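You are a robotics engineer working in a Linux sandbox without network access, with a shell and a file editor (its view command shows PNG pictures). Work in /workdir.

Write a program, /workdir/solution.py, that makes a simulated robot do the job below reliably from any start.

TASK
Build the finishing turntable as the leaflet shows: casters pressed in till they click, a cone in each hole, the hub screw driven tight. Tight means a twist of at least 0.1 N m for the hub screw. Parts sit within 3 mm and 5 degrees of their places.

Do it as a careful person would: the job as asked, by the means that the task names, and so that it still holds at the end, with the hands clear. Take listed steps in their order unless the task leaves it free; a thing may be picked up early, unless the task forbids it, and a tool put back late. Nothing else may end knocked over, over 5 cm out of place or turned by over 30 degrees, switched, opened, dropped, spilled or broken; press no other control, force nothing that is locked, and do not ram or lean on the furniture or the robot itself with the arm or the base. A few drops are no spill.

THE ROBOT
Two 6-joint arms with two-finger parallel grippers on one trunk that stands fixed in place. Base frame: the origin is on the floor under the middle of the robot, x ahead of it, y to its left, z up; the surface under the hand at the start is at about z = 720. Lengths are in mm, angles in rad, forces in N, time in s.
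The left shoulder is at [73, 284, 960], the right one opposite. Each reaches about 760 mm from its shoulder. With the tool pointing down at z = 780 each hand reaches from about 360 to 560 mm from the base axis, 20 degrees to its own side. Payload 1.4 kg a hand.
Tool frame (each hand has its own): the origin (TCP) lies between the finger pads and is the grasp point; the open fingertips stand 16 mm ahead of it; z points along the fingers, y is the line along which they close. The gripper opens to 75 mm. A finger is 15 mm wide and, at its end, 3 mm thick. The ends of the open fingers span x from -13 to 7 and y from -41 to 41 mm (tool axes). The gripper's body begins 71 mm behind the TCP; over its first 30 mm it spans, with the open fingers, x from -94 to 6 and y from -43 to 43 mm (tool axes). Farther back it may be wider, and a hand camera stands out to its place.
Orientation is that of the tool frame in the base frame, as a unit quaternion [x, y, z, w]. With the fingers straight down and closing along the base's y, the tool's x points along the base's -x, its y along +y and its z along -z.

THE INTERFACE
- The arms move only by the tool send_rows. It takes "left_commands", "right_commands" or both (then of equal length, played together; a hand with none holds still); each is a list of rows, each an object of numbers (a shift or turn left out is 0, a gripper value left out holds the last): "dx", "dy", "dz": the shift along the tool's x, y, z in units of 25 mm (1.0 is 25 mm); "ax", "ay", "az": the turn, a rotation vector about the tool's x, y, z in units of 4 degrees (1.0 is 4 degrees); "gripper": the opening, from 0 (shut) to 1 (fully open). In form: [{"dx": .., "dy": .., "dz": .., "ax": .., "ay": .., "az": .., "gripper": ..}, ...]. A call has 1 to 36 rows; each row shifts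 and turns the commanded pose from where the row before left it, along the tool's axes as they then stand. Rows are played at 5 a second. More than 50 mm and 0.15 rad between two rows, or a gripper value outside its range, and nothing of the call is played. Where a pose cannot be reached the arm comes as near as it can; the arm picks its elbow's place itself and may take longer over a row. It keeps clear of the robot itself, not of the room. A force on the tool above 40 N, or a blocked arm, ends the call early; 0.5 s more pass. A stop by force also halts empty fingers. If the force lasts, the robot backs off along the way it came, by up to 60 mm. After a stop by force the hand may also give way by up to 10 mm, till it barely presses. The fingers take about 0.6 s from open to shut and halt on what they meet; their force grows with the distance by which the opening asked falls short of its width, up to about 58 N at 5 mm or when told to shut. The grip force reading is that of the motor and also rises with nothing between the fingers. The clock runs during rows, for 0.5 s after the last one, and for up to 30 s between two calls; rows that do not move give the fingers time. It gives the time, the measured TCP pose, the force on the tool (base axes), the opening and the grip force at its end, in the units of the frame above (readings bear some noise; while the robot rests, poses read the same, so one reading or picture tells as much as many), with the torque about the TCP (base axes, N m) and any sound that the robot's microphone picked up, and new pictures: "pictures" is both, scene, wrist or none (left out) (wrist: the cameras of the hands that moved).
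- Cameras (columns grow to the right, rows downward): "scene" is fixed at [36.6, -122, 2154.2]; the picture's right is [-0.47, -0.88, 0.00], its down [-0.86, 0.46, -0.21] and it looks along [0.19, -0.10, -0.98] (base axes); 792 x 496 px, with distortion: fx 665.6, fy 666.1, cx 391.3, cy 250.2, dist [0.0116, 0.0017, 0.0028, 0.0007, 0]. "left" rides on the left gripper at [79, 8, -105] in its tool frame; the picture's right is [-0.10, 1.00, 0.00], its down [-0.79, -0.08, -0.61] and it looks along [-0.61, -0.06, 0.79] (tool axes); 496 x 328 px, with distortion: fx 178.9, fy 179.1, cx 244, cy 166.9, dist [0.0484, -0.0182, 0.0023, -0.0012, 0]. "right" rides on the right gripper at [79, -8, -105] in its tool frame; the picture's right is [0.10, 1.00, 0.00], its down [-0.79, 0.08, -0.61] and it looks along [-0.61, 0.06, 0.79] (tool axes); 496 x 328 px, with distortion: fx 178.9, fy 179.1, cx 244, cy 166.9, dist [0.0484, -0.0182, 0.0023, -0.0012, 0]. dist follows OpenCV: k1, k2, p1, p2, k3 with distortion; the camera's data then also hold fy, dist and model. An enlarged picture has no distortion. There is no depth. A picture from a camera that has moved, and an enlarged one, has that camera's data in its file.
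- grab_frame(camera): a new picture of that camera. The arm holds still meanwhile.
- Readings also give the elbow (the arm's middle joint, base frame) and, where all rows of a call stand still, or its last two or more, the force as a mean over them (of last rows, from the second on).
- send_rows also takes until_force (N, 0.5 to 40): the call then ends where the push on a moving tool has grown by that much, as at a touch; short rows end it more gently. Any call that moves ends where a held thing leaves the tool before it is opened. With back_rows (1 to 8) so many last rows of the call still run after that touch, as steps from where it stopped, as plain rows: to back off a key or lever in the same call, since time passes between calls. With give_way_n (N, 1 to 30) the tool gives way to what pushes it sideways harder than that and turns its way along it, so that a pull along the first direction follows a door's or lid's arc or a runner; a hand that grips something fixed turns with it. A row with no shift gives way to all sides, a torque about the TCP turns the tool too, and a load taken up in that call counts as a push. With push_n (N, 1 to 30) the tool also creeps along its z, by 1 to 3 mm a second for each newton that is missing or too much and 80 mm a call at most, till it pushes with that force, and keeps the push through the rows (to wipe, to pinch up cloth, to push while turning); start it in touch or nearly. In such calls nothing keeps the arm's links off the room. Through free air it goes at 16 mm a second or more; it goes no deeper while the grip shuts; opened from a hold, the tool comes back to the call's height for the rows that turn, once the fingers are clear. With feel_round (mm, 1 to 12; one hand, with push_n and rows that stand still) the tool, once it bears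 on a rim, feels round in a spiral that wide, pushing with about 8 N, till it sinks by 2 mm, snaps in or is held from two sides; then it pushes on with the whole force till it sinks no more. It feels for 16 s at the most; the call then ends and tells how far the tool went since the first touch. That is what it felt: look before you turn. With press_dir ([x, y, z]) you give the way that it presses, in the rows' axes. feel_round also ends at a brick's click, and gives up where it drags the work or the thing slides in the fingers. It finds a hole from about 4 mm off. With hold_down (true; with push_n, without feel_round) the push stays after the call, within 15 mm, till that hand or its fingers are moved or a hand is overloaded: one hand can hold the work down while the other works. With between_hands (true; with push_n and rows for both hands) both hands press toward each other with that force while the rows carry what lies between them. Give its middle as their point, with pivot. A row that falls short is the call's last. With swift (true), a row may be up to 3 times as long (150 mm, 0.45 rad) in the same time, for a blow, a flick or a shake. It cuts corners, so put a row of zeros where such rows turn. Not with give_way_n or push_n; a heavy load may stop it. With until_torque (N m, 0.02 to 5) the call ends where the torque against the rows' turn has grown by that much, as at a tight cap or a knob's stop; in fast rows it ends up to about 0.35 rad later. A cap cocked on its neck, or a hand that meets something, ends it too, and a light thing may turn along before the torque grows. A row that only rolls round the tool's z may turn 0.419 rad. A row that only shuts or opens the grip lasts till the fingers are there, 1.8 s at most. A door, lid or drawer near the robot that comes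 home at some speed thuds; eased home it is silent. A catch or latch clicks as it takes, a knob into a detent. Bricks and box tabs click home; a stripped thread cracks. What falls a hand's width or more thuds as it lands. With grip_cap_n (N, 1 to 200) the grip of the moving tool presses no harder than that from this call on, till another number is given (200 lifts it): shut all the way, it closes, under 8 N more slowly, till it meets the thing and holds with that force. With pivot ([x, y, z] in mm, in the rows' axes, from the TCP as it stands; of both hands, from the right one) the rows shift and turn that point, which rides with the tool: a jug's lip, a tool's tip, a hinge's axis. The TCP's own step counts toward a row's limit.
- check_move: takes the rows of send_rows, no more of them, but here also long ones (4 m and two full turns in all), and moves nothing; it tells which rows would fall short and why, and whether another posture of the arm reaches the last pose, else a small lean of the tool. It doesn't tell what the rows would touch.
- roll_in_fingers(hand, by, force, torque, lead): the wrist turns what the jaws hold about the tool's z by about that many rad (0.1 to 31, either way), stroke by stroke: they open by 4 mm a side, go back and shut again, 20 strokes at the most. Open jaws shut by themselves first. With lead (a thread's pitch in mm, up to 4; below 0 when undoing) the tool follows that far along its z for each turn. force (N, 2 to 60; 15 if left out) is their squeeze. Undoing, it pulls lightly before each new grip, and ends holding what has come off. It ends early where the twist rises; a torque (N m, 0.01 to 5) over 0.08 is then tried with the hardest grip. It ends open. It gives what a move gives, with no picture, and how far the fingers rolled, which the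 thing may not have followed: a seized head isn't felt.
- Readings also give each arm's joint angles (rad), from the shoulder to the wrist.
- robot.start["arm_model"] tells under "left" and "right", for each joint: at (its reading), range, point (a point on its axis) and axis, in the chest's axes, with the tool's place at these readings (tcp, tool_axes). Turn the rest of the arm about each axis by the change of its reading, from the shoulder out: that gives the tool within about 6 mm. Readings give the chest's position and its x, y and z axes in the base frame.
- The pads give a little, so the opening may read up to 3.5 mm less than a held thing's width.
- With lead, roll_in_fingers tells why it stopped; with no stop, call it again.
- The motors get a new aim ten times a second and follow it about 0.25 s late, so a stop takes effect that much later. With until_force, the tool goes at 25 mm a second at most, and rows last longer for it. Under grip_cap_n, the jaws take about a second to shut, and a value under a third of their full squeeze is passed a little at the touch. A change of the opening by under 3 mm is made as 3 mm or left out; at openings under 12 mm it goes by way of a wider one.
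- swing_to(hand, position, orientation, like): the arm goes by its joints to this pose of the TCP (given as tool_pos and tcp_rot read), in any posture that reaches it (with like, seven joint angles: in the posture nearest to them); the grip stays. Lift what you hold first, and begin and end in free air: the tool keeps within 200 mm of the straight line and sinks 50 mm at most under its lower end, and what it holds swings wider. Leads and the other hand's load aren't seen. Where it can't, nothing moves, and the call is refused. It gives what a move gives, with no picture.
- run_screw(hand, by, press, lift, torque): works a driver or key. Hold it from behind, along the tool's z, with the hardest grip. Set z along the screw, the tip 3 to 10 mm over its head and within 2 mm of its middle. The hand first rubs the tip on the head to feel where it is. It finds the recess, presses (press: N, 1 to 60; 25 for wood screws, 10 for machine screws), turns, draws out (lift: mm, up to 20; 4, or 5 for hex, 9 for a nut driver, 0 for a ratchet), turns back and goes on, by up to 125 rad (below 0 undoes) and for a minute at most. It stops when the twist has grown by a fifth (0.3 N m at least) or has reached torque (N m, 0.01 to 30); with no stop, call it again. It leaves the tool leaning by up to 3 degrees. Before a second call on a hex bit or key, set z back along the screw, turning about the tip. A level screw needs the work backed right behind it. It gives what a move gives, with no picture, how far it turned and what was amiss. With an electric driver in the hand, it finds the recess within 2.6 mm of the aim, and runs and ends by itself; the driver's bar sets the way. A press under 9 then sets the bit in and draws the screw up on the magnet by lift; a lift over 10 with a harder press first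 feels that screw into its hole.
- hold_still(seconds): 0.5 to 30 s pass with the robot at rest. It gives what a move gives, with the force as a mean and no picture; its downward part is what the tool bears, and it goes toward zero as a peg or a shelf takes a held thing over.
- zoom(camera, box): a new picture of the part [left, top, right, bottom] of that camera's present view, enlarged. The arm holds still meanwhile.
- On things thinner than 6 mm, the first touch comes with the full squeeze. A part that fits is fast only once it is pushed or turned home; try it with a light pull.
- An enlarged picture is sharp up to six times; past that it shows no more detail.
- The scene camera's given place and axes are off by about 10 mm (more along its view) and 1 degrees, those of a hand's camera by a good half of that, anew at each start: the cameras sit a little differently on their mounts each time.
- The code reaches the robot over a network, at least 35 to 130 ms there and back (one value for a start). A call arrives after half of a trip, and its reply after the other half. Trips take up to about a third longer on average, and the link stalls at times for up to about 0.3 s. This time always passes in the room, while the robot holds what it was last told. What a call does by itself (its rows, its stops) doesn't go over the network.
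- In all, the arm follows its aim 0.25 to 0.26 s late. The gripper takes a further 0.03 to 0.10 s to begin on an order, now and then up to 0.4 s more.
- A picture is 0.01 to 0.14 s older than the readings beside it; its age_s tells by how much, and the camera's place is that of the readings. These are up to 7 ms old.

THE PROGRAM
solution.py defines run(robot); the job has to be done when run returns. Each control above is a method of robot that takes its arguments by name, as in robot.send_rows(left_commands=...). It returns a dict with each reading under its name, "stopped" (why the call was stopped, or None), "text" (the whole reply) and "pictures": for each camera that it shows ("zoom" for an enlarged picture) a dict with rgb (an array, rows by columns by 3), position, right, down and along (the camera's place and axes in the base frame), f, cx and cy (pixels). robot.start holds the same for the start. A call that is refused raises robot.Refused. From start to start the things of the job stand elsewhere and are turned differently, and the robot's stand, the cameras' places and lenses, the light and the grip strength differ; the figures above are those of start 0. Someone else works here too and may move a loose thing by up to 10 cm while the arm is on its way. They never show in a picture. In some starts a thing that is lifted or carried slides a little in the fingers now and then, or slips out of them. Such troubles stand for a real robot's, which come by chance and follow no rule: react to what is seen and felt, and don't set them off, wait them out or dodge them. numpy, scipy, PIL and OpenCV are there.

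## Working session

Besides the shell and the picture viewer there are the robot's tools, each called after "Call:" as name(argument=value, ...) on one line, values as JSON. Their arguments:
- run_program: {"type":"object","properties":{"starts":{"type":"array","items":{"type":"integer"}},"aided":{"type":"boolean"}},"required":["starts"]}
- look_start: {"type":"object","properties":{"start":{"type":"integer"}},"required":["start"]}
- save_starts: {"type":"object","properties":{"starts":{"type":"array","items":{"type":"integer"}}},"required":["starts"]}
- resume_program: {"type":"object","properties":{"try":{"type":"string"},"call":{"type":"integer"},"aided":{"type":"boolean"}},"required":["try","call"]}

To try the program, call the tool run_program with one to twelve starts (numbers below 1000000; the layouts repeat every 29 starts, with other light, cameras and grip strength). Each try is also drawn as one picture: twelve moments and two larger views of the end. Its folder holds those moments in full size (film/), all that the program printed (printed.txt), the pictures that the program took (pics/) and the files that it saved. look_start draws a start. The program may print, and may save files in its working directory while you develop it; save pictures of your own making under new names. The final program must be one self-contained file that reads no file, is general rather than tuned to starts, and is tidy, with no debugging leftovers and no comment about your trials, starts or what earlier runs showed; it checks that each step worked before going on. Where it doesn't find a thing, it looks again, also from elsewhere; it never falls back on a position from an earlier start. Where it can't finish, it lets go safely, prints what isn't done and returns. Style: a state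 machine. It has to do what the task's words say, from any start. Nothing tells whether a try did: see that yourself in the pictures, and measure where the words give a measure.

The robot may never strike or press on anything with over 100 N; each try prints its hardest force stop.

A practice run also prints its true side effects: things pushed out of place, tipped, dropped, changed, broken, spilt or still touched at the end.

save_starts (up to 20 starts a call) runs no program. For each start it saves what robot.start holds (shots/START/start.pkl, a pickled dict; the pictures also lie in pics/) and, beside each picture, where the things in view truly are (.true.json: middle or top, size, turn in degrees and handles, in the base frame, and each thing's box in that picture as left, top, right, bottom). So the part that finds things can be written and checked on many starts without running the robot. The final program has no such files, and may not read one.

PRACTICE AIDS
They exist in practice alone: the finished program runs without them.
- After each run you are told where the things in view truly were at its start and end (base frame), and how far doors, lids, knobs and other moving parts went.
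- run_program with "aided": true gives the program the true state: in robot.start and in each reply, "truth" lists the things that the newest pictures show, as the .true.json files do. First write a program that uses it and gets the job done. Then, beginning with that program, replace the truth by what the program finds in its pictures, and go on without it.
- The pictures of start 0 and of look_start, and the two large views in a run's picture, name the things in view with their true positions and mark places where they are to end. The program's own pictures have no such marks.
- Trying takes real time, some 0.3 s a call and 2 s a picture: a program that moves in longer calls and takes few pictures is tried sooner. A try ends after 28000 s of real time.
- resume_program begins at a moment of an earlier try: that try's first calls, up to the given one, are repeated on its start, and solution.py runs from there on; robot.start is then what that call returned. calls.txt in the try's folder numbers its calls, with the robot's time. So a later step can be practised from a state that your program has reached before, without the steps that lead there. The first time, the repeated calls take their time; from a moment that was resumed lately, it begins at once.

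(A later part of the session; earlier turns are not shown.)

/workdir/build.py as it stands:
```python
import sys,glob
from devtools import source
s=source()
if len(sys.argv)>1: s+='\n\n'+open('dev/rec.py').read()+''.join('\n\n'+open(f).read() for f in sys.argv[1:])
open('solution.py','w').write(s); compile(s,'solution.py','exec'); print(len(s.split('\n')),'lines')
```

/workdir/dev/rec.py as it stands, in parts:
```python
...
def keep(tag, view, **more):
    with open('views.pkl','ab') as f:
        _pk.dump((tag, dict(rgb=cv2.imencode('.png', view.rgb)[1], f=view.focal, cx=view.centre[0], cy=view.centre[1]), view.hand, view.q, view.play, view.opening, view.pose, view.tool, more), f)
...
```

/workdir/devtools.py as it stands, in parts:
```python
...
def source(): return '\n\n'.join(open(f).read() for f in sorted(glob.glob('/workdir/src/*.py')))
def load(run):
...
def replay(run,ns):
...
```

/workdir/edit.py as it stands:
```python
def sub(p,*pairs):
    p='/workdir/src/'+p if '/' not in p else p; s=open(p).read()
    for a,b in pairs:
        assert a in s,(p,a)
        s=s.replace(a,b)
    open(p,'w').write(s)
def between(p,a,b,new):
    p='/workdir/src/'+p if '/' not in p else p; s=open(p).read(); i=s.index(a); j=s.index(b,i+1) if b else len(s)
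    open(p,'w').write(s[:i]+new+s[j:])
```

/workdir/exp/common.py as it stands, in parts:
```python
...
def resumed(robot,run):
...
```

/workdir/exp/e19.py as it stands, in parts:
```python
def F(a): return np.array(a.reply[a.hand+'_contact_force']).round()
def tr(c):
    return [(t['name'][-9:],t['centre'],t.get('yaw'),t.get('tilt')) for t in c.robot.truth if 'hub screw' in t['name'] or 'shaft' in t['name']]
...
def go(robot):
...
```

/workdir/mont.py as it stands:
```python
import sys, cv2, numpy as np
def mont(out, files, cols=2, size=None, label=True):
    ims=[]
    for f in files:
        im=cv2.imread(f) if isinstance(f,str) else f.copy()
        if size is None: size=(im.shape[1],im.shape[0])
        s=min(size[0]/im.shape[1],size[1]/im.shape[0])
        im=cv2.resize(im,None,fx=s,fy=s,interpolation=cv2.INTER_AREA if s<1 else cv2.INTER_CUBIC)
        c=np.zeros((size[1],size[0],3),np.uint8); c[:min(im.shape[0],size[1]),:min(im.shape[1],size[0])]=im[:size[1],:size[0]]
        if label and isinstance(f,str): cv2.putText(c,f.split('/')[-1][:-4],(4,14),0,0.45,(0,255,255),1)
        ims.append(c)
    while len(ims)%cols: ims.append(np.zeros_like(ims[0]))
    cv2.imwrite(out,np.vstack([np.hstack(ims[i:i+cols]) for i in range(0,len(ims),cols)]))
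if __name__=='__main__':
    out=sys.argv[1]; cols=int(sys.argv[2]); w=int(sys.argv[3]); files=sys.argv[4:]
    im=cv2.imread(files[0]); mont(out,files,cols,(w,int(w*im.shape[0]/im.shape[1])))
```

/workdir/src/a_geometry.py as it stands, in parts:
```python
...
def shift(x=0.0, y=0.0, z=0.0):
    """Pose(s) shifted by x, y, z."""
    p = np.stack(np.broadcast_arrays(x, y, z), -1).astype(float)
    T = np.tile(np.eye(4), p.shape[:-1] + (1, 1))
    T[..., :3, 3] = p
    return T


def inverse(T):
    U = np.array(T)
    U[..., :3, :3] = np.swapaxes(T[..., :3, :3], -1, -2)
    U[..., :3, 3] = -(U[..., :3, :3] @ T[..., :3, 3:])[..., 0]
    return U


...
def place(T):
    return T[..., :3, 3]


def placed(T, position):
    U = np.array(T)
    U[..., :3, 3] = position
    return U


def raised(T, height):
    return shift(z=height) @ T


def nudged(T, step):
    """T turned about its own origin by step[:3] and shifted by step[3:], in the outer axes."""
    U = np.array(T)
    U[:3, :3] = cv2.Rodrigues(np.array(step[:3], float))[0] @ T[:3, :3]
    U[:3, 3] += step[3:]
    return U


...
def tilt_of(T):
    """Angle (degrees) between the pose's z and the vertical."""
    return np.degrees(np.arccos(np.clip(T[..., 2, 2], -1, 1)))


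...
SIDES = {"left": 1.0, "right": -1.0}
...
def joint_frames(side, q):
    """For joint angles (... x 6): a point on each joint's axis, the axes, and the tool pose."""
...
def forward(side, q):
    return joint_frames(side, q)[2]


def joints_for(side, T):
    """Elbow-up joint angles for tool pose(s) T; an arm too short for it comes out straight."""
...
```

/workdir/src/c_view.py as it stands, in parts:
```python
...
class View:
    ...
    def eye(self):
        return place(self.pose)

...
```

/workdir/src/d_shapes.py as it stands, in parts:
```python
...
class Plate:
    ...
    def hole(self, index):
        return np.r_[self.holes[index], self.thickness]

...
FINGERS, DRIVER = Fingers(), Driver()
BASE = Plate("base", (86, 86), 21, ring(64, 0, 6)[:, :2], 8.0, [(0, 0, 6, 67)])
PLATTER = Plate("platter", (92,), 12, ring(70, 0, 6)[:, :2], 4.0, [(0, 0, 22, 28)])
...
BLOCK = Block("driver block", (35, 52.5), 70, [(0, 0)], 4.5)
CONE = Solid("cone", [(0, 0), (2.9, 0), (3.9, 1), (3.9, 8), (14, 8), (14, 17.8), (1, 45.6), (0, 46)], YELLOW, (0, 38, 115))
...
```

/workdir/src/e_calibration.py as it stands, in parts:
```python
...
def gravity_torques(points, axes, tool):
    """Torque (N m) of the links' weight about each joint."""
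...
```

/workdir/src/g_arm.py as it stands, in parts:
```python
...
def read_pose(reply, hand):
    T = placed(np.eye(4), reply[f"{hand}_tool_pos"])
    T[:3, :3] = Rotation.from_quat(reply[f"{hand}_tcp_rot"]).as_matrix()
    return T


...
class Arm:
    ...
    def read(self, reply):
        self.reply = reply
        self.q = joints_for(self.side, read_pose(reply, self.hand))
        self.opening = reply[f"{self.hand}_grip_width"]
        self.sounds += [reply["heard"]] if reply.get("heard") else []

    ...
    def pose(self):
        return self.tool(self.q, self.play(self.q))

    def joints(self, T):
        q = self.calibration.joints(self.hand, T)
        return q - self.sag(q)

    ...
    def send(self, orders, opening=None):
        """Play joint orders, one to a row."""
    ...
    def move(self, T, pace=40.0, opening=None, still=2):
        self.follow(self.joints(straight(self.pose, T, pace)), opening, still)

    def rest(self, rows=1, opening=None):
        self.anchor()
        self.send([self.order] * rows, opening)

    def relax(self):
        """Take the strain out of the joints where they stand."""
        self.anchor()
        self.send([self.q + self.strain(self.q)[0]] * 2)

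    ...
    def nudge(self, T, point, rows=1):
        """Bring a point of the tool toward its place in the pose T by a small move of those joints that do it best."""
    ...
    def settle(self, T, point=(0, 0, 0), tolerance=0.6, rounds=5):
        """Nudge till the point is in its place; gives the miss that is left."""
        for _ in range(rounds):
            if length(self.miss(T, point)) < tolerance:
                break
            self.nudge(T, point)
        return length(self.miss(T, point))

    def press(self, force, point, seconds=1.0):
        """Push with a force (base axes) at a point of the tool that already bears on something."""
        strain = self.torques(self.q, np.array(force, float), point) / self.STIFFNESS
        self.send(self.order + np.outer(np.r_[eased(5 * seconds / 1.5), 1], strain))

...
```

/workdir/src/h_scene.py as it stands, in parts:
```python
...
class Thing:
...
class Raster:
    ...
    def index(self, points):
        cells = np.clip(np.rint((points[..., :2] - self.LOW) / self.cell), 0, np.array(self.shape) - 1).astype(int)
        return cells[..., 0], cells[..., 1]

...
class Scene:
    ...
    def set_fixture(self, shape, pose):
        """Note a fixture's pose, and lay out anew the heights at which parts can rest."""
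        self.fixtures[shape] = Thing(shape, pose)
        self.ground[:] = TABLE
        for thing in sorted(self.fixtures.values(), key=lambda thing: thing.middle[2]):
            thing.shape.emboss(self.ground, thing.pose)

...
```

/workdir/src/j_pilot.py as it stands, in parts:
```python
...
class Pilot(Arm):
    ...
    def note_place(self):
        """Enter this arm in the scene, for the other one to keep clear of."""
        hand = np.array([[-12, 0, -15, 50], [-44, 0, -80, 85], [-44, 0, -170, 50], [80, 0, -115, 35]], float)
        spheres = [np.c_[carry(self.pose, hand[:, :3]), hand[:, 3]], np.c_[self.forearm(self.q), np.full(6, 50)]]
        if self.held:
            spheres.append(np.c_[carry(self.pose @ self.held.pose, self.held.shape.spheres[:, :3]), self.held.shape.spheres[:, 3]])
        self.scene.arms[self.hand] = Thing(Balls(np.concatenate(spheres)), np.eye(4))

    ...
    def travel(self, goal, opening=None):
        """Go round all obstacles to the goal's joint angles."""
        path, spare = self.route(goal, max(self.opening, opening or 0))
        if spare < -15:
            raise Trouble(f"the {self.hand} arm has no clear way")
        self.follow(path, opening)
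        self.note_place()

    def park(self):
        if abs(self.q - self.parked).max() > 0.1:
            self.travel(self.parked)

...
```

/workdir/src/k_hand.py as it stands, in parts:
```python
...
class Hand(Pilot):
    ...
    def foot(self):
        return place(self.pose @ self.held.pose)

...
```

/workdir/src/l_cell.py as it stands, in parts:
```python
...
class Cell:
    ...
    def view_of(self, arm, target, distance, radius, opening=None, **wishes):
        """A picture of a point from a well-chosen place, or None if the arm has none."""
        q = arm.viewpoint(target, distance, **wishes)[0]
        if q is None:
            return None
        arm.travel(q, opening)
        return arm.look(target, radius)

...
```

```bash
cd /workdir && cat exp/e15.py; echo ------; cat exp/e19.py; ls exp
```

```text
import os
def truth_parts(c):
    n=int(os.getcwd().split('start')[-1])%29
    tr=_pk.load(open('/workdir/truths.pkl','rb'))[n]; F=truth_frame(c,tr); sc=c.scene
    for t in tr:
        if t['name'] in NAMES:
            s=NAMES[t['name']]; p=carry(F,np.array([t['centre']]))[0]
            sc.loose.append(Thing(s,leaning(p,t['yaw'],t['tilt'])@shift(z=-s.height/2)))
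def wrap(cls,name,tag):
    f=getattr(cls,name)
    def g(self,*a,**k):
        v=f(self,*a,**k); keep(tag,v,held=self.held and (self.held.shape.name,self.held.pose)); return v
    setattr(cls,name,g)
def F(a): return np.array(a.reply[a.hand+'_contact_force']).round()
def plan(c,parts,seat,lift):
    t0=_time.process_time(); best=[]
    for th in parts:
        for a in c.arms.values():
            tr=a.transfer(th,a.takings(th),ways_round(seat),lift)
            if tr: best.append((tr.cost,len(best),tr,th))
    if not best: return None,None
    _,_,tr,th=min(best); print('==',th.shape.name,tr.arm.hand,'cost %.1f'%tr.cost,'cpu %.1f'%(_time.process_time()-t0),'t',c.robot.t); c.other(tr.arm).park(); return tr,th
def take(c,tr,th):
    a=tr.arm; sc=c.scene
    if th.shape in KIT:
        v=c.view_of(a,th.middle,170,40,slant=15,skip=[th]); ps=find_parts(sc,[Evidence(v,sc)],{th.shape:1},th.middle,30); a.travel(a.joints(raised(tr.taking,35)),tr.opening); sc.loose.remove(th)
        if not ps: print('not seen'); return False
        P=ps[0].pose
    else: P=fit_pose(th.shape,th.pose,[a.look(th.middle,110)],spread_matrix((1,1,10),4),(6,3,1.5,1)).pose; sc.fixtures.pop(th.shape)
    T=placed(tr.taking,place(tr.taking)+place(P)-place(th.pose)); th.pose=P
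    a.close_on(th,T); H=a.held.pose; a.move(raised(a.pose,30),25); s=a.inspect()
    print('  held',place(H)-place(tr.grasp),'then',place(a.held.pose)-place(H),np.degrees(a.held.pose[:2,2]-H[:2,2]),'%.2f'%s,a.opening); return True
def refit(c,a,plate,wide=1):
    B=c.scene.fixtures[plate]; v=a.look(B.middle,130)
    for t in c.scene.fitted:
        if t.middle[2]>B.pose[2,3]+B.shape.thickness: v.paint(v.clear,t.hulls(),0)
    f=fit_pose(plate,B.pose,[v],spread_matrix((.3,.3,3*wide),(2*wide,2*wide,1.5)),(2.5*wide,2,1.5,1,.6)); d=step_between(B.pose,f.pose); B.pose=f.pose
    return '%s %.1f° s%.2f i%.2f'%(d[3:].round(1),np.degrees(d[2]),f.support,f.in_sight)
def insert(c,tr,plate,local,entry,blind=False):
    a=tr.arm; B=c.scene.fixtures[plate]; a.travel(a.joints(raised(tr.setting,entry+22)))
    if not blind: print('  far',refit(c,a,plate,3))
    a.move(raised(a.upright_at(B.pose@shift(*local)),entry+4),12); off=np.zeros(3)
    for k in range(7):
        s=a.inspect(); txt='' if blind else refit(c,a,plate); seat=B.pose@shift(*local); T=a.upright_at(seat); n=c.robot.n
        if k>=2 or blind and k: off=ring(1.5,0,5)[k%5]
        T=shift(*off)@T; m=a.settle(raised(T,entry+2.2),place(a.held.pose),.55,5); n=c.robot.n-n; h=a.foot-place(seat)
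        a.move(raised(T,entry-2.5),3,still=1); d=a.foot-place(seat); f1=F(a); a.press([0,0,-4],place(a.held.pose),.5); e=a.foot-place(seat); E=[0,0,entry]
        print('  peck s%.2f'%s,txt,'n',n,'hover',(h-E).round(1),'down',(d-E).round(1),f1[2],'press',(e-E).round(1),F(a)[2])
        if e[2]<entry-2.4: break
        a.relax(); a.move(raised(T,entry+4),8)
    else: print('FAILED'); return False
    a.relax(); a.move(raised(placed(T,place(T)+(a.foot-place(seat))*[1,1,0]),-3),6); print('  home',(a.foot-place(seat)).round(1),F(a),a.sounds); a.sounds=[]
    part=a.let_go(); part.pose=seat; a.look(part.middle,35); a.move(raised(a.pose,max(25,entry*.6)),25); print('  left',a.sounds); a.sounds=[]
    return part
def push(c,a,part):
    T=hand_pose(carry(part.pose,np.array([[0,0,24+16]]))[0],np.degrees(np.arctan2(-a.pose[1,0],-a.pose[0,0])),0)@shift(1)
    a.move(raised(T,7),15,0); a.settle(raised(T,4),(0,0,16),.8,3); a.move(raised(T,-3),4); out=[]
    for k in range(5):
        out.append(((place(a.pose)-place(T)).round(1).tolist(),F(a)[2],a.sounds)); a.sounds=[]
        if k<4: a.press([0,0,-7],(0,0,16),.5)
    a.relax(); print('  push',out,(place(a.pose)-place(T)).round(1),a.sounds); a.move(raised(T,25),20)

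def go(robot):
    c=resumed(robot,'018_start0'); sc=c.scene; B=sc.fixtures[BASE]; truth_parts(c); wrap(Arm,'look','look'); a=c.arms['right']; L=c.arms['left']
    sc.loose=[t for t in sc.loose if t.shape is WASHER or t.shape is CONE and t.middle[1]<-400 and t.middle[0]>400]
    v=a.look(B.middle,130); f=find_plate(PLATTER,v,find_holes(v,767),755); sc.set_fixture(PLATTER,f.pose if f else B.pose@shift(z=35)); P=sc.fixtures[PLATTER]; print(f and f.support)
    if not f:
        v=c.view_of(a,P.middle,250,130); f=max((fit_pose(PLATTER,P.pose@turn(2,k*.13),[v],spread_matrix((.2,.2,5),2),(5,3,1.5,1)) for k in range(8)),key=lambda f:f.support); print(f.support); sc.set_fixture(PLATTER,f.pose); P=sc.fixtures[PLATTER]
    sc.fitted=[Thing(CONE,P.pose@shift(*h,4)) for h in PLATTER.holes]
    def job(th,plate,local,entry):
        tr,th=plan(c,[th],sc.fixtures[plate].pose@shift(*local),entry+22); print('lean',tilt_of(tr.grasp),place(tr.grasp),tilt_of(tr.taking))
        if take(c,tr,th): sc.fitted.append(insert(c,tr,plate,local,entry))
    job([t for t in sc.loose if t.shape is WASHER][0],PLATTER,[0,0,28.4],3.6)
    S=np.array([358,-157,724.]); V=[]
    for k in range(2): V.append(c.view_of(a,S,150,25,slant=25,unlike=V))
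    ps=find_parts(sc,[Evidence(v,sc) for v in V],{SCREW:1},S,30); th=ps[0]; sc.loose.append(th); print('screw',th.middle,tilt_of(th.pose),heading_of(th.pose),th.agreement)
    job(th,PLATTER,[0,0,31],6.4)
    a.park(); print('call',robot.n); save_cell(c)
    V=[]
    for k in range(2): V.append(c.view_of(L,P.middle+[0,0,35],200,25,slant=55,unlike=V))
    L.park(); print('call',robot.n); drv(c,P.pose@shift(z=51.5))

def plan_driver(c,head):
    sc=c.scene; D=sc.fixtures[DRIVER]; a=c.arms['right']
    h,p=grid(np.arange(150,200,8),np.arange(45,76,5)).T
    G=inverse(shift(z=h)@hand_pose(np.zeros(3),0,p)@shift(z=-2)); T=D.pose@inverse(G)
    def cost(T,lift,skip):
        q,fine=a.reaches(T,.03); q2,f2=a.reaches(raised(T,lift),.0); g=a.gaps(q,60,skip).min(1)
        return np.where(fine&f2&(g>5),12*np.maximum(.35-np.minimum(joint_room(q),joint_room(q2)),0)+.3*q[:,5]**2+2*(q[:,4]-np.pi/2)**2,np.inf)
    c1=cost(T,80,[]); S=(spun(placed(np.eye(4),place(head)),np.arange(0,360,10))@inverse(G)[:,None])
    c2=cost(S.reshape(-1,4,4),30,[]).reshape(S.shape[:2]); k=(c1+c2.min(1)+((p-55)/15)**2).argmin()
    print('driver grip',h[k],p[k],c1[k],c2[k].min(),a.joints(T[k]),a.joints(S[k,c2[k].argmin()])); return G[k],T[k],S[k,c2[k].argmin()]
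def drv(c,head):
    sc=c.scene; D=sc.fixtures[DRIVER]; a=c.arms['right']; L=c.arms['left']; G,T,S=plan_driver(c,head)
    a.travel(a.joints(T@shift(z=-75)),75); v=a.look(D.middle+[0,0,20],130)
    f=fit_pose(DRIVER,D.pose,[v],spread_matrix((1,1,5),(3,3,2)),(5,3,1.5,1)); print('fit',step_between(D.pose,f.pose),f.support); D.pose=f.pose; T=D.pose@inverse(G)
    a.move(T,15); print('settle',a.settle(T,(0,0,0),1.2,4)); v=a.look(D.middle+[0,0,20],130); a.rest(4,0); print('opening',a.opening,'call',c.robot.n); P0=a.pose
    sc.fixtures.pop(DRIVER); a.held=Thing(DRIVER,inverse(a.pose)@D.pose); v=Arm.look(a,D.middle+[0,0,20],130); keep('drv',v,held=a.held.pose)
    a.move(raised(P0,78),10); print('lifted',a.foot-place(D.pose),F(a),a.sounds); v=Arm.look(a,a.foot+[0,0,140],130); keep('drv',v,held=a.held.pose)
    S=placed(S@G,place(head)+[0,0,12])@inverse(a.held.pose); a.travel(a.joints(raised(S,20))); a.move(S,10); print('settle',a.settle(S,place(a.held.pose),1,4),a.foot-place(head)); a.note_place()
    v=Arm.look(a,a.foot+[0,0,140],130); keep('drv',v,held=a.held.pose); V=[]
    for k in range(2):
        v=c.view_of(L,place(head)+[0,0,10],200,30,slant=65,unlike=V); V.append(v); keep('tip',v,tip=a.pose@a.held.pose,head=head)
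        keep('tip',L.look(place(head)+[0,0,50],90),tip=a.pose@a.held.pose,head=head)
    print('call',c.robot.n); _pk.dump((a.held.pose,head,P0,D.pose,a.order,L.order),open('drv.pkl','wb'))
------
def F(a): return np.array(a.reply[a.hand+'_contact_force']).round()
def tr(c):
    return [(t['name'][-9:],t['centre'],t.get('yaw'),t.get('tilt')) for t in c.robot.truth if 'hub screw' in t['name'] or 'shaft' in t['name']]
def pin(view, shape, pose, others=(), span=7.0):
    across = np.arange(-span, span + 0.1, 0.7)
    moves = shift(*(grid(across, across, [0]) @ view.pose[:3, :3].T).T)
    scores = sum(edge_score(s.edges(view, T), moves @ T, view, 0.8) for s, T in [(shape, pose), *others])
    view.pose = inverse(moves[scores.argmax()]) @ view.pose
    fit = fit_pose(shape, pose, [view], spread_matrix(1, (2, 2, 0.3), view.pose[:3, :3]), (2.0, 1.2, 0.8, 0.6))
    view.pose = shift(*(carry(pose, shape.middle) - carry(fit.pose, shape.middle))[0]) @ view.pose
    return fit.support
def find_bit(views, guess, span):
    lines = []
    for view in views:
        sight = unit((place(guess) - view.eye) * [1, 1, 0]); side = np.cross([0, 0, 1], sight)
        steps = np.array([np.r_[sight * np.radians(lean), side * offset] for offset, lean in grid(np.arange(-span, span, 0.4), np.arange(-3, 3.1, 0.4))])
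        poses = np.array([nudged(guess, step) for step in steps])
        lines.append(fit_pose(SHAFT, poses[edge_score(SHAFT.edges(view, guess), poses, view, 0.6).argmax()], [view], spread_matrix(1, (3, 3, 0.1)), (1.5, 1, 0.6)))
    prior = spread_matrix(4, (10, 10, 0.01))
    pose = nudged(guess, np.linalg.solve(prior + sum(l.information for l in lines), sum(l.information @ step_between(guess, l.pose) for l in lines)))
    poses = pose @ shift(z=np.arange(-span, span, 0.4))
    pose = poses[sum(edge_score(BIT.edges(view, pose), poses, view, 0.8) for view in views).argmax()]
    pose = fit_pose(BIT, pose, views, spread_matrix(0.01, (0.01, 0.01, 2)), (1.5, 1, 0.6)).pose
    return pose, min(l.support for l in lines)
def go(robot):
    c=resumed(robot,'018_start0'); sc=c.scene; B=sc.fixtures[BASE]; a=c.arms['right']; L=c.arms['left']
    H,head,P0,D0,a.order,L.order=_pk.load(open('/workdir/runs/023_start0/drv.pkl','rb')); a.anchored=L.anchored=True
    sc.fixtures.pop(DRIVER); sc.set_fixture(PLATTER,head@shift(z=-51.5)); P=sc.fixtures[PLATTER]; a.held=Thing(DRIVER,H); a.note_place()
    sc.fitted=[Thing(CONE,P.pose@shift(*h,4)) for h in PLATTER.holes]; S=head@shift(z=-23); top=S@shift(z=20); W=P.pose@shift(z=28.4); pt=place(H)
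    T=spun(top,np.arange(0,360,10))@inverse(H); q,fine=a.reaches(T,.25); qs=q+a.torques(q,[0,0,-14],pt)/a.STIFFNESS
    g=np.minimum(a.gaps(q,42).min(1),(box_distance(carry(forward(-1,qs),FINGERS.spheres(42)[:,:3]),*sc.SHELF)-FINGERS.spheres(42)[:,3]).min(1)); print(np.c_[q,g,length(a.jacobian(q,pt)[:,3:,5])][fine])
    k=np.where(fine,np.minimum(g,20)-5*abs(q[:,5]),-99).argmax(); a.travel(a.joints(raised(T[k],12))); print(q[k])
    posts=[]
    for k in range(2):
        posts.append(c.view_of(L,place(top),220,70,slant=65,unlike=posts,apart=70))
    print([v.eye for v in posts]); posts=[v.q for v in posts]
    def measure(span=5):
        V=[]; posts.reverse()
        for q in posts:
            if abs(q-L.q).max()>.05: L.travel(q)
            V.append(L.look(place(top)+[0,0,45],75)); s=pin(V[-1],HEAD,S,[(WASHER,W)]); keep('m',V[-1])
        a.read(L.reply); tip=a.pose@a.held.pose; T,s2=find_bit(V,tip,span); a.held.pose=inverse(a.pose)@T; e=place(T)-place(top)
        print('seen',e,'model',place(tip)-place(top),'tilt %.1f s %.2f %.2f'%(tilt_of(T),s,s2),tr(c),robot.t); return e
    e=measure(14)
    for k in range(10):
        G=a.upright_at(top); pt=place(a.held.pose)
        if length(e[:2])<1.3 and e[2]<-1.8: break
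        if length(e[:2])<.9 and 0<e[2]<2.5: a.nudge(raised(G,-5),pt,5); print(' down',a.foot-place(top),F(a),a.sounds)
        else:
            if e[2]<0 or e[2]>7: a.move(raised(G,4),5)
            print(' settle',a.settle(raised(G,1.3),pt,.5,6),a.foot-place(top))
        e=measure()
    print('call',robot.n); _pk.dump((a.held.pose,head,P0,D0,a.order,L.order),open('drv.pkl','wb'))
    def look(tag):
        v=L.look(place(top),30); keep(tag,v); print('   ',tag,a.foot-place(top),F(a),a.reply['right_ft_torque'],a.sounds,robot.t,tr(c)); a.sounds=[]
    for k in range(3): a.press([0,0,-4],pt,.5); look('p%d'%k)
    for k in range(6): a.rest(8); look('r%d'%k)
    a.relax(); a.move(raised(a.pose,15),8); look('up')
common.py
e10.py
e11.py
e12.py
e13.py
e14.py
e15.py
e16.py
e17.py
e18.py
e19.py
e2.py
e3.py
e4.py
e5.py
e6.py
e7.py
e8.py
e9.py
lib0.py
```

```bash
cd /workdir && ls runs | tail -8; sed 's/  */ /g; s/np.float64//g' runs/026_start0/out.txt | tail -32; tail -5 runs/026_start0/calls.txt; ls start0/pics view | head -40
```

```text
021_start1
021_start2
021_start4
022_start0
023_start0
024_start0
025_start0
026_start0
[ 0.01 -0.79 2.47 0.5 1.44 -0.04]
[array([366.92, -85.25, 874.44]), array([ 42.75, -1.07, 1127.21])]
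seen [10.14 1.23 15.97] model [ 2.96 0.74 14.93] tilt 0.4 s 0.68 0.62 [('hub screw', [307.0, -278.0, 793.0], 50.0, 0), ('ver shaft', [317.0, -277.0, 869.0], None, None)] 957.6
 settle 1.7512649983042665 [0.79 1.2 2.82]
seen [0.82 0.68 3.08] model [0.9 1.08 2.23] tilt 1.1 s 0.64 0.68 [('hub screw', [307.0, -278.0, 793.0], 50.0, 0), ('ver shaft', [308.0, -276.0, 855.0], None, None)] 975.1
 settle 0.520978389023433 [-0.22 0.04 0.77]
seen [-1.97 2.67 -1.99] model [-0.73 0.38 0.14] tilt 0.8 s 0.51 0.68 [('hub screw', [307.0, -278.0, 793.0], 50.0, 0), ('ver shaft', [307.0, -276.0, 852.0], None, None)] 989.8
 settle 1.071712928997723 [-0.71 0.11 2.6 ]
seen [-0.38 -0.33 3.29] model [-0.11 0.48 3.58] tilt 0.4 s 0.66 0.68 [('hub screw', [307.0, -278.0, 793.0], 50.0, 0), ('ver shaft', [308.0, -279.0, 857.0], None, None)] 1007.0
 settle 1.572855098273288 [ 1.17 -1. 1.26]
seen [ 2.79 -1.84 3.58] model [ 1.59 -1.29 2.36] tilt 0.6 s 0.64 0.69 [('hub screw', [307.0, -278.0, 793.0], 50.0, 0), ('ver shaft', [311.0, -279.0, 856.0], None, None)] 1021.6
 settle 1.1292290064278485 [ 0.81 -0.46 0.68]
seen [0.5 0.86 0.57] model [ 1.52 -0.56 1.59] tilt 1.5 s 0.67 0.69 [('hub screw', [307.0, -278.0, 793.0], 50.0, 0), ('ver shaft', [309.0, -278.0, 854.0], None, None)] 1036.7
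 settle 0.9977709190146424 [ 0.53 -0.62 0.89]
seen [ 0.81 -1.81 2.22] model [ 0.53 -0.62 0.99] tilt 1.4 s 0.64 0.65 [('hub screw', [307.0, -278.0, 793.0], 50.0, 0), ('ver shaft', [309.0, -280.0, 855.0], None, None)] 1051.4
 settle 1.8779742482568282 [ 0.82 -1.53 1.81]
seen [ 0.72 -1.65 1.93] model [ 0.82 -1.53 2.01] tilt 1.7 s 0.66 0.65 [('hub screw', [307.0, -278.0, 793.0], 50.0, 0), ('ver shaft', [309.0, -279.0, 854.0], None, None)] 1066.4
 settle 0.9728189393349996 [-0.54 -0.21 1.58]
seen [-0.59 -0.5 1.85] model [-0.39 -0.3 2.11] tilt 2.1 s 0.65 0.68 [('hub screw', [307.0, -278.0, 793.0], 50.0, 0), ('ver shaft', [308.0, -277.0, 855.0], None, None)] 1081.1
 down [-0.64 -0.1 -3.25] [-2. 0. -1.] []
seen [-0.09 0.17 -2.78] model [-0.6 -0.07 -3.38] tilt 3.1 s 0.72 0.65 [('hub screw', [307.0, -278.0, 793.0], 50.0, 0), ('ver shaft', [309.0, -277.0, 850.0], None, None)] 1090.0
call 86
 p0 [ 0.28 -0.28 -2.2 ] [-1. -1. 1.] [-0.03, 0.12, 0.05] [] 1091.7 [('hub screw', [307.0, -278.0, 793.0], 50.0, 0), ('ver shaft', [309.0, -277.0, 849.0], None, None)]
 p1 [-0.29 -1.57 -2.75] [-1. 1. 2.] [0.0, 0.04, 0.01] [] 1093.1 [('hub screw', [307.0, -278.0, 793.0], 50.0, 0), ('ver shaft', [309.0, -277.0, 849.0], None, None)]
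 p2 [-1.62 -2.17 -4.29] [ 0. -0. 3.] [0.01, -0.19, -0.05] [] 1094.6 [('hub screw', [307.0, -278.0, 792.0], -15.0, 0), ('ver shaft', [309.0, -277.0, 849.0], None, None)]
 r0 [-1.38 -1.89 -4.4 ] [2. 1. 3.] [0.1, -0.25, -0.05] [] 1096.9 [('hub screw', [307.0, -278.0, 792.0], 116.0, 0), ('ver shaft', [309.0, -277.0, 849.0], None, None)]
 r1 [-1.18 -1.89 -4.59] [1. 0. 3.] [0.11, -0.25, 0.01] [] 1099.3 [('hub screw', [307.0, -278.0, 791.0], -26.0, 0), ('ver shaft', [310.0, -277.0, 848.0], None, None)]
 r2 [-1.18 -1.77 -4.69] [2. 0. 3.] [0.04, -0.3, -0.02] [] 1101.6 [('hub screw', [307.0, -278.0, 791.0], -76.0, 0), ('ver shaft', [310.0, -277.0, 848.0], None, None)]
 r3 [-1.18 -1.77 -4.79] [ 2. -0. 1.] [0.06, -0.32, 0.02] [] 1103.8 [('hub screw', [307.0, -278.0, 791.0], -125.0, 0), ('ver shaft', [310.0, -277.0, 848.0], None, None)]
 r4 [-0.99 -1.53 -4.89] [2. 0. 2.] [0.08, -0.31, -0.04] [] 1106.1 [('hub screw', [307.0, -278.0, 791.0], -158.0, 0), ('ver shaft', [310.0, -277.0, 848.0], None, None)]
 r5 [-0.99 -1.53 -4.99] [1. 0. 3.] [0.05, -0.18, 0.0] [] 1108.3 [('hub screw', [307.0, -278.0, 791.0], -163.0, 0), ('ver shaft', [310.0, -277.0, 848.0], None, None)]
 up [-3.1 -1.06 7.68] [-1. 1. -6.] [0.0, -0.03, -0.02] [] 1111.6 [('hub screw', [307.0, -278.0, 791.0], 168.0, 0), ('ver shaft', [307.0, -277.0, 860.0], None, None)]
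724 1108.3 s send_rows
725 1108.4 s zoom
726 1109.6 s send_rows
727 1111.6 s send_rows
728 1111.7 s zoom
start0/pics:
000_left.json
000_left.png
000_right.json
000_right.png
000_scene.json
000_scene.png

view:
a.png
a.txt
b.png
m0.png
m12.png
m16.png
m4.png
m8.png
pnp.pkl
```

View /workdir/start0/pics/000_scene.png

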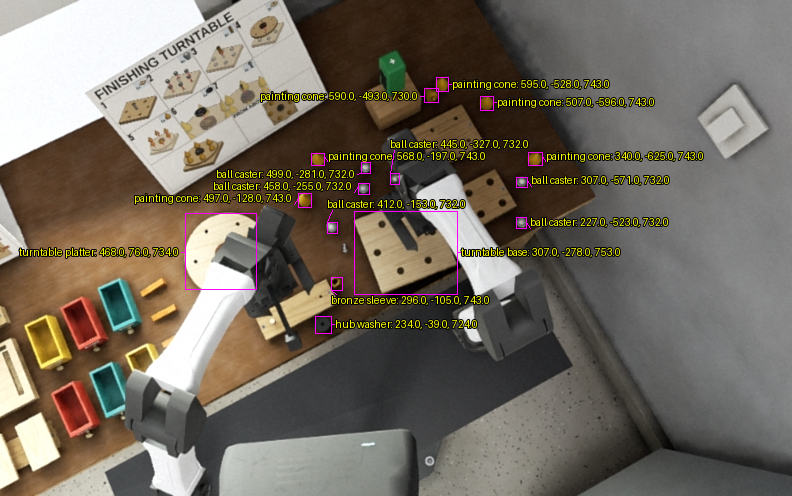

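```bash
cd /workdir && python - <<'E'
s=open('exp/e19.py').read()
head=s[:s.index('def go(robot):')]
open('exp/e20.py','w').write(head+'''def go(robot):
    c=resumed(robot,'018_start0'); sc=c.scene; B=sc.fixtures[BASE]; a=c.arms['right']; L=c.arms['left']
    H,head,P0,D0,a.order,L.order=_pk.load(open('/workdir/runs/026_start0/drv.pkl','rb')); a.anchored=L.anchored=True
    sc.fixtures.pop(DRIVER); sc.set_fixture(PLATTER,head@shift(z=-51.5)); P=sc.fixtures[PLATTER]; a.held=Thing(DRIVER,H); a.note_place()
    sc.fitted=[Thing(CONE,P.pose@shift(*h,4)) for h in PLATTER.holes]; S=head@shift(z=-23); top=S@shift(z=20); W=P.pose@shift(z=28.4); pt=place(H)
    def look(tag):
        v=L.look(place(top),30); keep(tag,v); print('   ',tag,a.foot-place(top),'%.1f'%tilt_of(a.pose@H),F(a),a.reply['right_ft_torque'],a.sounds,robot.t,tr(c)); a.sounds=[]
    a.press([0,0,-12],pt,1); look('p0')
    for k in range(4):
        a.press([0,0,-3],pt,.5); look('p%d'%k); a.rest(6); look('r%d'%k)
    for k in range(4): a.rest(8); look('r%d'%k)
    print(a.reply['text'][:1500])
    a.relax(); look('relaxed'); a.move(raised(a.pose,15),8); look('up'); print('call',robot.n); _pk.dump((a.held.pose,head,P0,D0,a.order,L.order),open('drv.pkl','wb'))
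    L.park(); K=sc.fixtures[BLOCK]; hole=placed(D0,[*place(D0)[:2],790]); G=hole@inverse(H); print('block',place(K.pose),place(D0))
    a.travel(a.joints(raised(G,25))); a.move(raised(G,6),8); print('settle',a.settle(raised(G,3),pt,1,5),a.foot-place(hole)); a.note_place()
    def see(tag):
        v=L.look(place(hole),60); keep(tag,v); print('   ',tag,a.foot-place(hole),'%.1f'%tilt_of(a.pose@H),F(a),a.sounds,robot.t,[(t['name'],t['centre']) for t in robot.truth if 'driver' in t['name']])
    V=[]
    for k in range(2): V.append(c.view_of(L,place(hole),300,70,slant=60,unlike=V)); print(V[-1] and V[-1].eye); see('hole')
    a.nudge(raised(G,-9),pt,5); see('in')
    if a.foot[2]<790-5:
        a.move(raised(G,-66),10); see('down'); a.relax(); a.rest(4,75); a.held=None; see('open'); a.move(a.pose@shift(z=-75),15); keep('end',a.look(place(hole)+[0,0,50],150))
''')
E
python build.py exp/common.py exp/e20.py
```

```text
1928 lines
```

Call:
resume_program(try="026_start0", call=707, aided=true)

```text
start 0: the program ran to its end; ended at 1100 s after 11 calls; force stops 0; side effects: tt tool power is still touched; picture: runs/027_start0/film.png
truly, at the start (base frame, mm): turntable base middle [307.0, -278.0, 753.0], turned -97.0 degrees; bronze sleeve middle [296.0, -105.0, 743.0], turned -159.0 degrees; turntable platter middle [468.0, 76.0, 734.0], turned 76.0 degrees; hub washer middle [234.0, -39.0, 724.0], turned 177.0 degrees; painting cone middle [497.0, -128.0, 743.0], turned -64.0 degrees; painting cone middle [590.0, -493.0, 730.0], turned 121.0 degrees; painting cone middle [595.0, -528.0, 743.0], turned 140.0 degrees; painting cone middle [568.0, -197.0, 743.0], turned 105.0 degrees; painting cone middle [507.0, -596.0, 743.0], turned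 40.0 degrees; painting cone middle [340.0, -625.0, 743.0], turned 41.0 degrees; ball caster middle [307.0, -571.0, 732.0], turned -16.0 degrees; ball caster middle [412.0, -153.0, 732.0], turned 96.0 degrees; ball caster middle [458.0, -255.0, 732.0], turned 107.0 degrees; ball caster middle [445.0, -327.0, 732.0], turned 103.0 degrees; ball caster middle [499.0, -281.0, 732.0], turned 5.0 degrees; ball caster middle [227.0, -523.0, 732.0], turned -143.0 degrees
truly, at the end (base frame, mm): turntable base middle [307.0, -278.0, 753.0], turned -97.0 degrees; turntable platter middle [307.0, -278.0, 769.0], turned 70.0 degrees; hub washer middle [308.0, -279.0, 788.0], turned 83.0 degrees; painting cone middle [238.0, -290.0, 782.0], turned -20.0 degrees; painting cone middle [590.0, -493.0, 730.0], turned 121.0 degrees; painting cone middle [595.0, -528.0, 743.0], turned 140.0 degrees; painting cone middle [352.0, -332.0, 782.0], turned 88.0 degrees; painting cone middle [507.0, -596.0, 743.0], turned 40.0 degrees; painting cone middle [284.0, -344.0, 782.0], turned 46.0 degrees; hub screw middle [307.0, -278.0, 790.0], turned -99.0 degrees; green electric screwdriver middle [315.0, -273.0, 951.0], turned -75.0 degrees; green electric screwdriver direction bar middle [307.0, -276.0, 901.0], slid to 5.0 (shut -5.0, open 5.0); green electric screwdriver shaft middle [309.0, -277.0, 847.0], turned to -888.4 degrees (shut 0.0, open 360.0)
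truly, parts that move: green electric screwdriver direction bar slides from -5 (shut) to 5 (open) mm: 5 at the start, 5 to 5 on the way, 5 at the end; green electric screwdriver shaft turns from 0 (shut) to 360 (open) degrees: 0 at the start, -888.4 to 0 on the way, -888.4 at the end
```

```bash
cd /workdir && sed 's/  */ /g; s/np.float64//g' runs/027_start0/out.txt | tail -32; cat show.py | head -30
```

```text
 p0 [-2. -1.69 -4.67] 3.7 [ 0. -0. 3.] [0.07, -0.14, 0.01] [] 1091.9 [('hub screw', [307.0, -278.0, 792.0], -23.0, 0), ('ver shaft', [309.0, -277.0, 849.0], None, None)]
 p0 [-3.03 -2.46 -5.82] 3.9 [2. 1. 3.] [0.09, -0.38, 0.0] [] 1093.3 [('hub screw', [307.0, -278.0, 792.0], -160.0, 0), ('ver shaft', [309.0, -277.0, 849.0], None, None)]
 r0 [-2.83 -2.35 -5.92] 3.9 [2. 0. 3.] [0.09, -0.39, -0.02] [] 1095.2 [('hub screw', [307.0, -278.0, 791.0], 24.0, 0), ('ver shaft', [309.0, -277.0, 848.0], None, None)]
 p1 [-3.79 -3.25 -7.75] 4.2 [2. 1. 4.] [0.15, -0.46, -0.02] [] 1096.7 [('hub screw', [307.0, -278.0, 791.0], -156.0, 0), ('ver shaft', [309.0, -277.0, 848.0], None, None)]
 r1 [-4.19 -3. -8.44] 4.3 [3. 0. 3.] [0.09, -0.65, -0.05] [] 1098.5 [('hub screw', [307.0, -278.0, 790.0], 19.0, 0), ('ver shaft', [309.0, -277.0, 847.0], None, None)]
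Traceback (most recent call last):
 File "solution.py", line 1850, in run
 try: go(robot)
 ~~^^^^^^^
 File "solution.py", line 1915, in go
 a.press([0,0,-3],pt,.5); look('p%d'%k); a.rest(6); look('r%d'%k)
 ~~~~~~~^^^^^^^^^^^^^^^^
 File "solution.py", line 1151, in press
 self.send(self.order + np.outer(np.r_[eased(5 * seconds / 1.5), 1], strain))
 ~~~~~~~~~^^^^^^^^^^^^^^^^^^^^^^^^^^^^^^^^^^^^^^^^^^^^^^^^^^^^^^^^^^^^^^^^^^^
 File "solution.py", line 1090, in send
 raise Trouble(f"the {self.hand} arm was stopped: {reasons[0]}")
<run_path>.Trouble: the right arm was stopped: row 2 (row 2: the arm would meet the robot's body; short by 7.0 mm and 0.035 rad)
import sys
from devtools import *
exec(source())
run=sys.argv[1]; tags=sys.argv[2].split(','); cols=int(sys.argv[3]) if len(sys.argv)>3 else 4
ims=[]
for v in kept(run,View):
    if v.tag in tags or (tags==['-'] and v.tag!='survey'):
        im=np.ascontiguousarray(v.rgb[...,::-1]); cv2.putText(im,v.tag,(4,14),0,.5,(0,255,255)); ims.append(im)
if len(sys.argv)>4: ims=eval('ims['+sys.argv[4]+']')
mont('view/a.png',ims,cols,(420,274))
```

```bash
cd /workdir && cat devtools.py; cat > t15.py <<'E'
from devtools import *
import pickle
exec(source())
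np.set_printoptions(precision=3,suppress=True,linewidth=200)
H,head,P0,D0,order,Lo=pickle.load(open('runs/026_start0/drv.pkl','rb'))
T=forward(-1,order)
with open('runs/027_start0/log.pkl','rb') as f:
    while True:
        try: n,k,r=pickle.load(f)
        except EOFError: break
        if n=='send_rows':
            for row in k['right_commands']:
                S=nudged(np.eye(4),np.r_[np.radians([4*row[a] for a in('ax','ay','az')]),[25*row[a] for a in('dx','dy','dz')]]); T=T@S
        elif n!='start': continue
        q=joints_for(-1,read_pose(r,'right')); o=joints_for(-1,T); P,A,tool=joint_frames(-1,q)
        J=np.c_[np.cross(A,place(tool)-P)*1e-3,A]
        w=np.r_[r['right_contact_force'],r['right_ft_torque']]
        print(q,'gap',o-q,'tau',-J@w,w,place(T)-place(tool))
print(r['text'])
E
python t15.py; grep push runs/018_start0/out.txt | sed 's/np.float64//g' | head -3
```

```text
import pickle, cv2, numpy as np, glob
from mont import mont
np.set_printoptions(precision=2,suppress=True,linewidth=200)
def source(): return '\n\n'.join(open(f).read() for f in sorted(glob.glob('/workdir/src/*.py')))
def load(run):
    out=[]
    with open(f'/workdir/runs/{run}/log.pkl','rb') as f:
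        while True:
            try: n,k,r=pickle.load(f)
            except Exception: break
            if n!='start' and isinstance(r,dict):
                for p in r.get('pictures',{}).values(): p['rgb']=cv2.imdecode(p['rgb'],1)
            out.append((n,k,r))
    return out
def kept(run,View):
    out=[]
    with open(f'/workdir/runs/{run}/views.pkl','rb') as f:
        while True:
            try: t=pickle.load(f)
            except Exception: break
            p=dict(t[1],rgb=cv2.imdecode(t[1]['rgb'],1)); v=View(p,*t[2:6]); v.pose,v.tool=t[6:8]; v.tag=t[0]; v.more=t[8]; out.append(v)
    return out
def replay(run,ns):
    "yields call index, hand, order, q, previous q, reply, kwargs while the command is known"
    g=lambda n: ns[n]; R=g('Rotation'); cmd={}; prev={}
    for i,(n,k,r) in enumerate(load(run)):
        if isinstance(r,str) or n=='start': continue
        hs=[]
        if n=='swing_to': h=k['hand']; cmd[h]=g('forward')(g('SIDES')[h],np.delete(k['like'],2)); hs=[h]
        if n=='run_screw': cmd.pop(k['hand'],None)
        if n=='send_rows':
            for h in g('SIDES'):
                if h+'_commands' in k and h in cmd:
                    if r['stopped'] or 'push_n' in k: del cmd[h]; continue
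                    for row in k[h+'_commands']:
                        cmd[h]=cmd[h]@g('nudged')(np.eye(4),np.r_[np.radians([row.get(a,0)*4 for a in('ax','ay','az')]),[row.get(a,0)*25 for a in('dx','dy','dz')]])
                    hs.append(h)
        for h in hs:
            s=g('SIDES')[h]; q=g('joints_for')(s,g('read_pose')(r,h)); yield i,h,g('joints_for')(s,cmd[h]),q,prev.get(h,q),r,k; prev[h]=q
[ 0.014 -0.746  2.447  0.527  1.391 -0.108] gap [ 0.006  0.    -0.019 -0.078 -0.002 -0.001] tau [-0.192 -0.641 -1.459 -0.941  0.053 -0.037] [-2.1   0.6  -2.3  -0.07  0.19 -0.02] [15.85   2.285 21.303]
[ 0.013 -0.739  2.448  0.532  1.394 -0.112] gap [ 0.008  0.021  0.022  0.069  0.012 -0.001] tau [ 0.071  0.902  1.527  0.704  0.047 -0.01 ] [ 0.2  -0.3   3.3   0.07 -0.14  0.01] [-16.344  -0.256 -24.142]
[ 0.009 -0.736  2.449  0.533  1.391 -0.114] gap [0.012 0.025 0.032 0.104 0.018 0.001] tau [-0.109  0.939  1.926  1.285  0.16  -0.007] [ 2.5   0.7   2.8   0.09 -0.38  0.  ] [-25.467  -0.56  -33.468]
[ 0.01  -0.736  2.449  0.532  1.392 -0.114] gap [0.011 0.025 0.032 0.105 0.018 0.   ] tau [ 0.007  1.05   2.068  1.321  0.089 -0.003] [ 2.3   0.3   3.2   0.09 -0.39 -0.02] [-25.667  -0.66  -33.368]
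[ 0.012 -0.733  2.453  0.53   1.399 -0.112] gap [ 0.008  0.029  0.038  0.144  0.015 -0.002] tau [-0.123  1.222  2.291  1.438  0.215 -0.061] [ 2.2   0.8   3.6   0.15 -0.46 -0.02] [-35.245  -1.181 -41.336]
[ 0.011 -0.732  2.455  0.529  1.395 -0.114] gap [ 0.01   0.028  0.037  0.144  0.019 -0.   ] tau [0.08  1.338 2.528 1.74  0.036 0.037] [ 3.    0.2   3.4   0.09 -0.65 -0.05] [-35.145  -1.381 -40.636]
[ 0.014 -0.735  2.455  0.53   1.396 -0.114] gap [ 0.007  0.038  0.047  0.179  0.021 -0.001] tau [-0.08   1.616  3.008  1.756  0.184  0.023] [ 2.4   0.5   5.2   0.1  -0.49  0.02] [-44.815  -2.787 -50.119]
time_s: 1099.6
left_tool_pos: [138.2, -99.1, 1098.4]
left_tcp_rot: [0.385, 0.868, -0.121, 0.29]
left_contact_force: [1.0, 0.6, -1.2]
left_ft_torque: [-0.02, 0.04, -0.06]
left_grip_width: 75.0
left_grasp_force: 0.1
left_joint angles: [1.477, 0.265, 0.0, 1.108, 1.239, 1.946, 0.536]
left_elbow: [68.1, 210.9, 1215.0]
right_tool_pos: [312.0, -272.6, 994.7]
right_tcp_rot: [-0.095, 0.895, 0.057, 0.433]
right_contact_force: [2.4, 0.5, 5.2]
right_ft_torque: [0.1, -0.49, 0.02]
right_grip_width: 41.8
right_grasp_force: 57.4
right_joint angles: [0.014, -0.735, 0.0, 2.454, 0.531, 1.396, -0.115]
right_elbow: [-97.1, -302.0, 1155.9]
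right hand out of reach, approached as far as the arm can: row 2 (row 2: the arm would meet the robot's body; short by 7.0 mm and 0.035 rad)
right joints allow a turn about the tool's z of: [0.0, -2.094]
chest position: [0.1, 0.0, 960.0]
chest axes: [[1.0, 0.0, 0.0], [0.0, 1.0, -0.0001], [0.0, 0.0001, 1.0]]
  push [([0.6, -0.6, 1.2], (8.0), []), ([0.5, -0.7, 0.8], (14.0), []), ([0.3, -0.6, -0.2], (18.0), ['snap']), ([0.2, -0.6, -0.7], (25.0), []), ([0.3, -0.9, -1.1], (30.0), [])] [ 0.6 -0.3  0.8] []
  push [([1.4, -0.8, 1.5], (8.0), []), ([1.2, -0.8, 1.1], (12.0), []), ([1.0, -0.7, -0.4], (18.0), ['snap']), ([0.9, -0.6, -0.9], (24.0), []), ([-1.1, -0.6, -2.0], (27.0), [])] [ 0.7 -1.3  1. ] []
  push [([-0.7, -0.0, 1.5], (9.0), []), ([-0.6, -0.1, 0.1], (14.0), ['snap']), ([-0.7, -0.1, -0.4], (18.0), []), ([-0.8, -0.0, -1.2], (22.0), []), ([-1.9, -0.6, -1.8], (28.0), [])] [-0.9 -0.1  0.9] []
```

```bash
cd /workdir && cat > t15.py <<'E'
from devtools import *
import pickle
ns={}; exec(source(),ns); globals().update({k:v for k,v in ns.items() if not k.startswith('__')})
np.set_printoptions(precision=3,suppress=True,linewidth=200)
for run in ['018_start0','018_start7','018_start14']:
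  for hand in SIDES:
    G=[];Tq=[];W=[]
    for i,h,o,q,pq,r,k in replay(run,ns):
        if h!=hand: continue
        P,A,tool=joint_frames(SIDES[h],q); J=np.c_[np.cross(A,place(tool)-P)*1e-3,A]
        w=np.r_[r[h+'_contact_force'],r[h+'_ft_torque']]
        G.append(o-q); Tq.append(-J@w); W.append(gravity_torques(P,A,tool))
    G,Tq,W=map(np.array,(G,Tq,W)); print(run,hand,len(G))
    if len(G)<60: continue
    for j in range(6):
        X=np.c_[G[:,j],np.ones(len(G)),W[:,j],np.sign(G[:,j]-np.median(G[:,j]))]; c=np.linalg.lstsq(X,Tq[:,j],rcond=None)[0]
        d=np.diff(G[:,j]); dt=np.diff(Tq[:,j]); big=abs(d)>0.015
        print('  ',j,c,'rms %.3f'%(X@c-Tq[:,j]).std(),'range',G[:,j].min().round(3),G[:,j].max().round(3),'diffK',np.median(dt[big]/d[big]).round(1) if big.any() else None)
E
python t15.py
```

```text
018_start0 left 13
018_start0 right 375
   0 [14.873 -0.073  0.     0.008] rms 0.193 range -0.012 0.017 diffK 16.7
   1 [60.692  0.238  0.043 -0.858] rms 0.836 range -0.07 0.101 diffK 14.1
   2 [38.22   0.835 -0.225  0.05 ] rms 0.633 range -0.045 0.09 diffK 35.5
   3 [11.497  0.135 -0.005 -0.065] rms 0.501 range -0.159 0.029 diffK 7.5
   4 [ 4.208  0.002  0.198 -0.023] rms 0.125 range -0.061 0.026 diffK 1.3
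   5 [ 1.792 -0.008 -0.     0.015] rms 0.048 range -0.039 0.028 diffK 2.9
018_start7 left 13
018_start7 right 75
   0 [10.042 -0.028  0.     0.044] rms 0.195 range -0.011 0.009 diffK 11.7
   1 [58.819 -0.363  0.055 -0.764] rms 1.352 range -0.047 0.125 diffK 28.0
   2 [32.97  -0.791  0.22   0.326] rms 0.888 range -0.118 0.068 diffK 54.7
   3 [-11.746  -0.173  -0.048   0.114] rms 0.617 range -0.074 0.133 diffK 8.9
   4 [-1.028 -0.004  0.049  0.029] rms 0.096 range -0.027 0.019 diffK 0.2
   5 [ 3.096 -0.002 -0.     0.002] rms 0.045 range -0.029 0.019 diffK 3.6
018_start14 left 108
   0 [10.366 -0.023  0.     0.056] rms 0.217 range -0.013 0.014 diffK 6.3
   1 [64.005  0.244 -0.01  -0.985] rms 1.211 range -0.039 0.137 diffK 25.4
   2 [43.648  1.033 -0.124  0.113] rms 0.896 range -0.091 0.063 diffK 33.6
   3 [-2.137 -0.043 -0.095  0.113] rms 0.565 range -0.06 0.134 diffK -1.2
   4 [ 4.374  0.013  0.773 -0.02 ] rms 0.094 range -0.023 0.019 diffK 0.5
   5 [ 0.14  -0.005  0.     0.028] rms 0.041 range -0.042 0.015 diffK 2.5
018_start14 right 13
```

```bash
cd /workdir && python - <<'E'
from edit import *
between('exp/e20.py',"    a.press([0,0,-12],pt,1)","    a.relax(); look('relaxed')",'''    a.press([0,0,-15],pt,1); look('p0'); dq=a.joints(raised(a.pose,-.5))-a.joints(a.pose)
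    for k in range(16):
        try: a.send([a.order+dq*(k<12)]*8)
        except Trouble as e: print(e); break
        look('r%d'%k)
''')
E
grep -n "a.relax(); look" exp/e20.py | cut -c1-80; python build.py exp/common.py exp/e20.py
```

```text
37:    a.relax(); look('relaxed'); a.move(raised(a.pose,15),8); look('up'); prin
1928 lines
```

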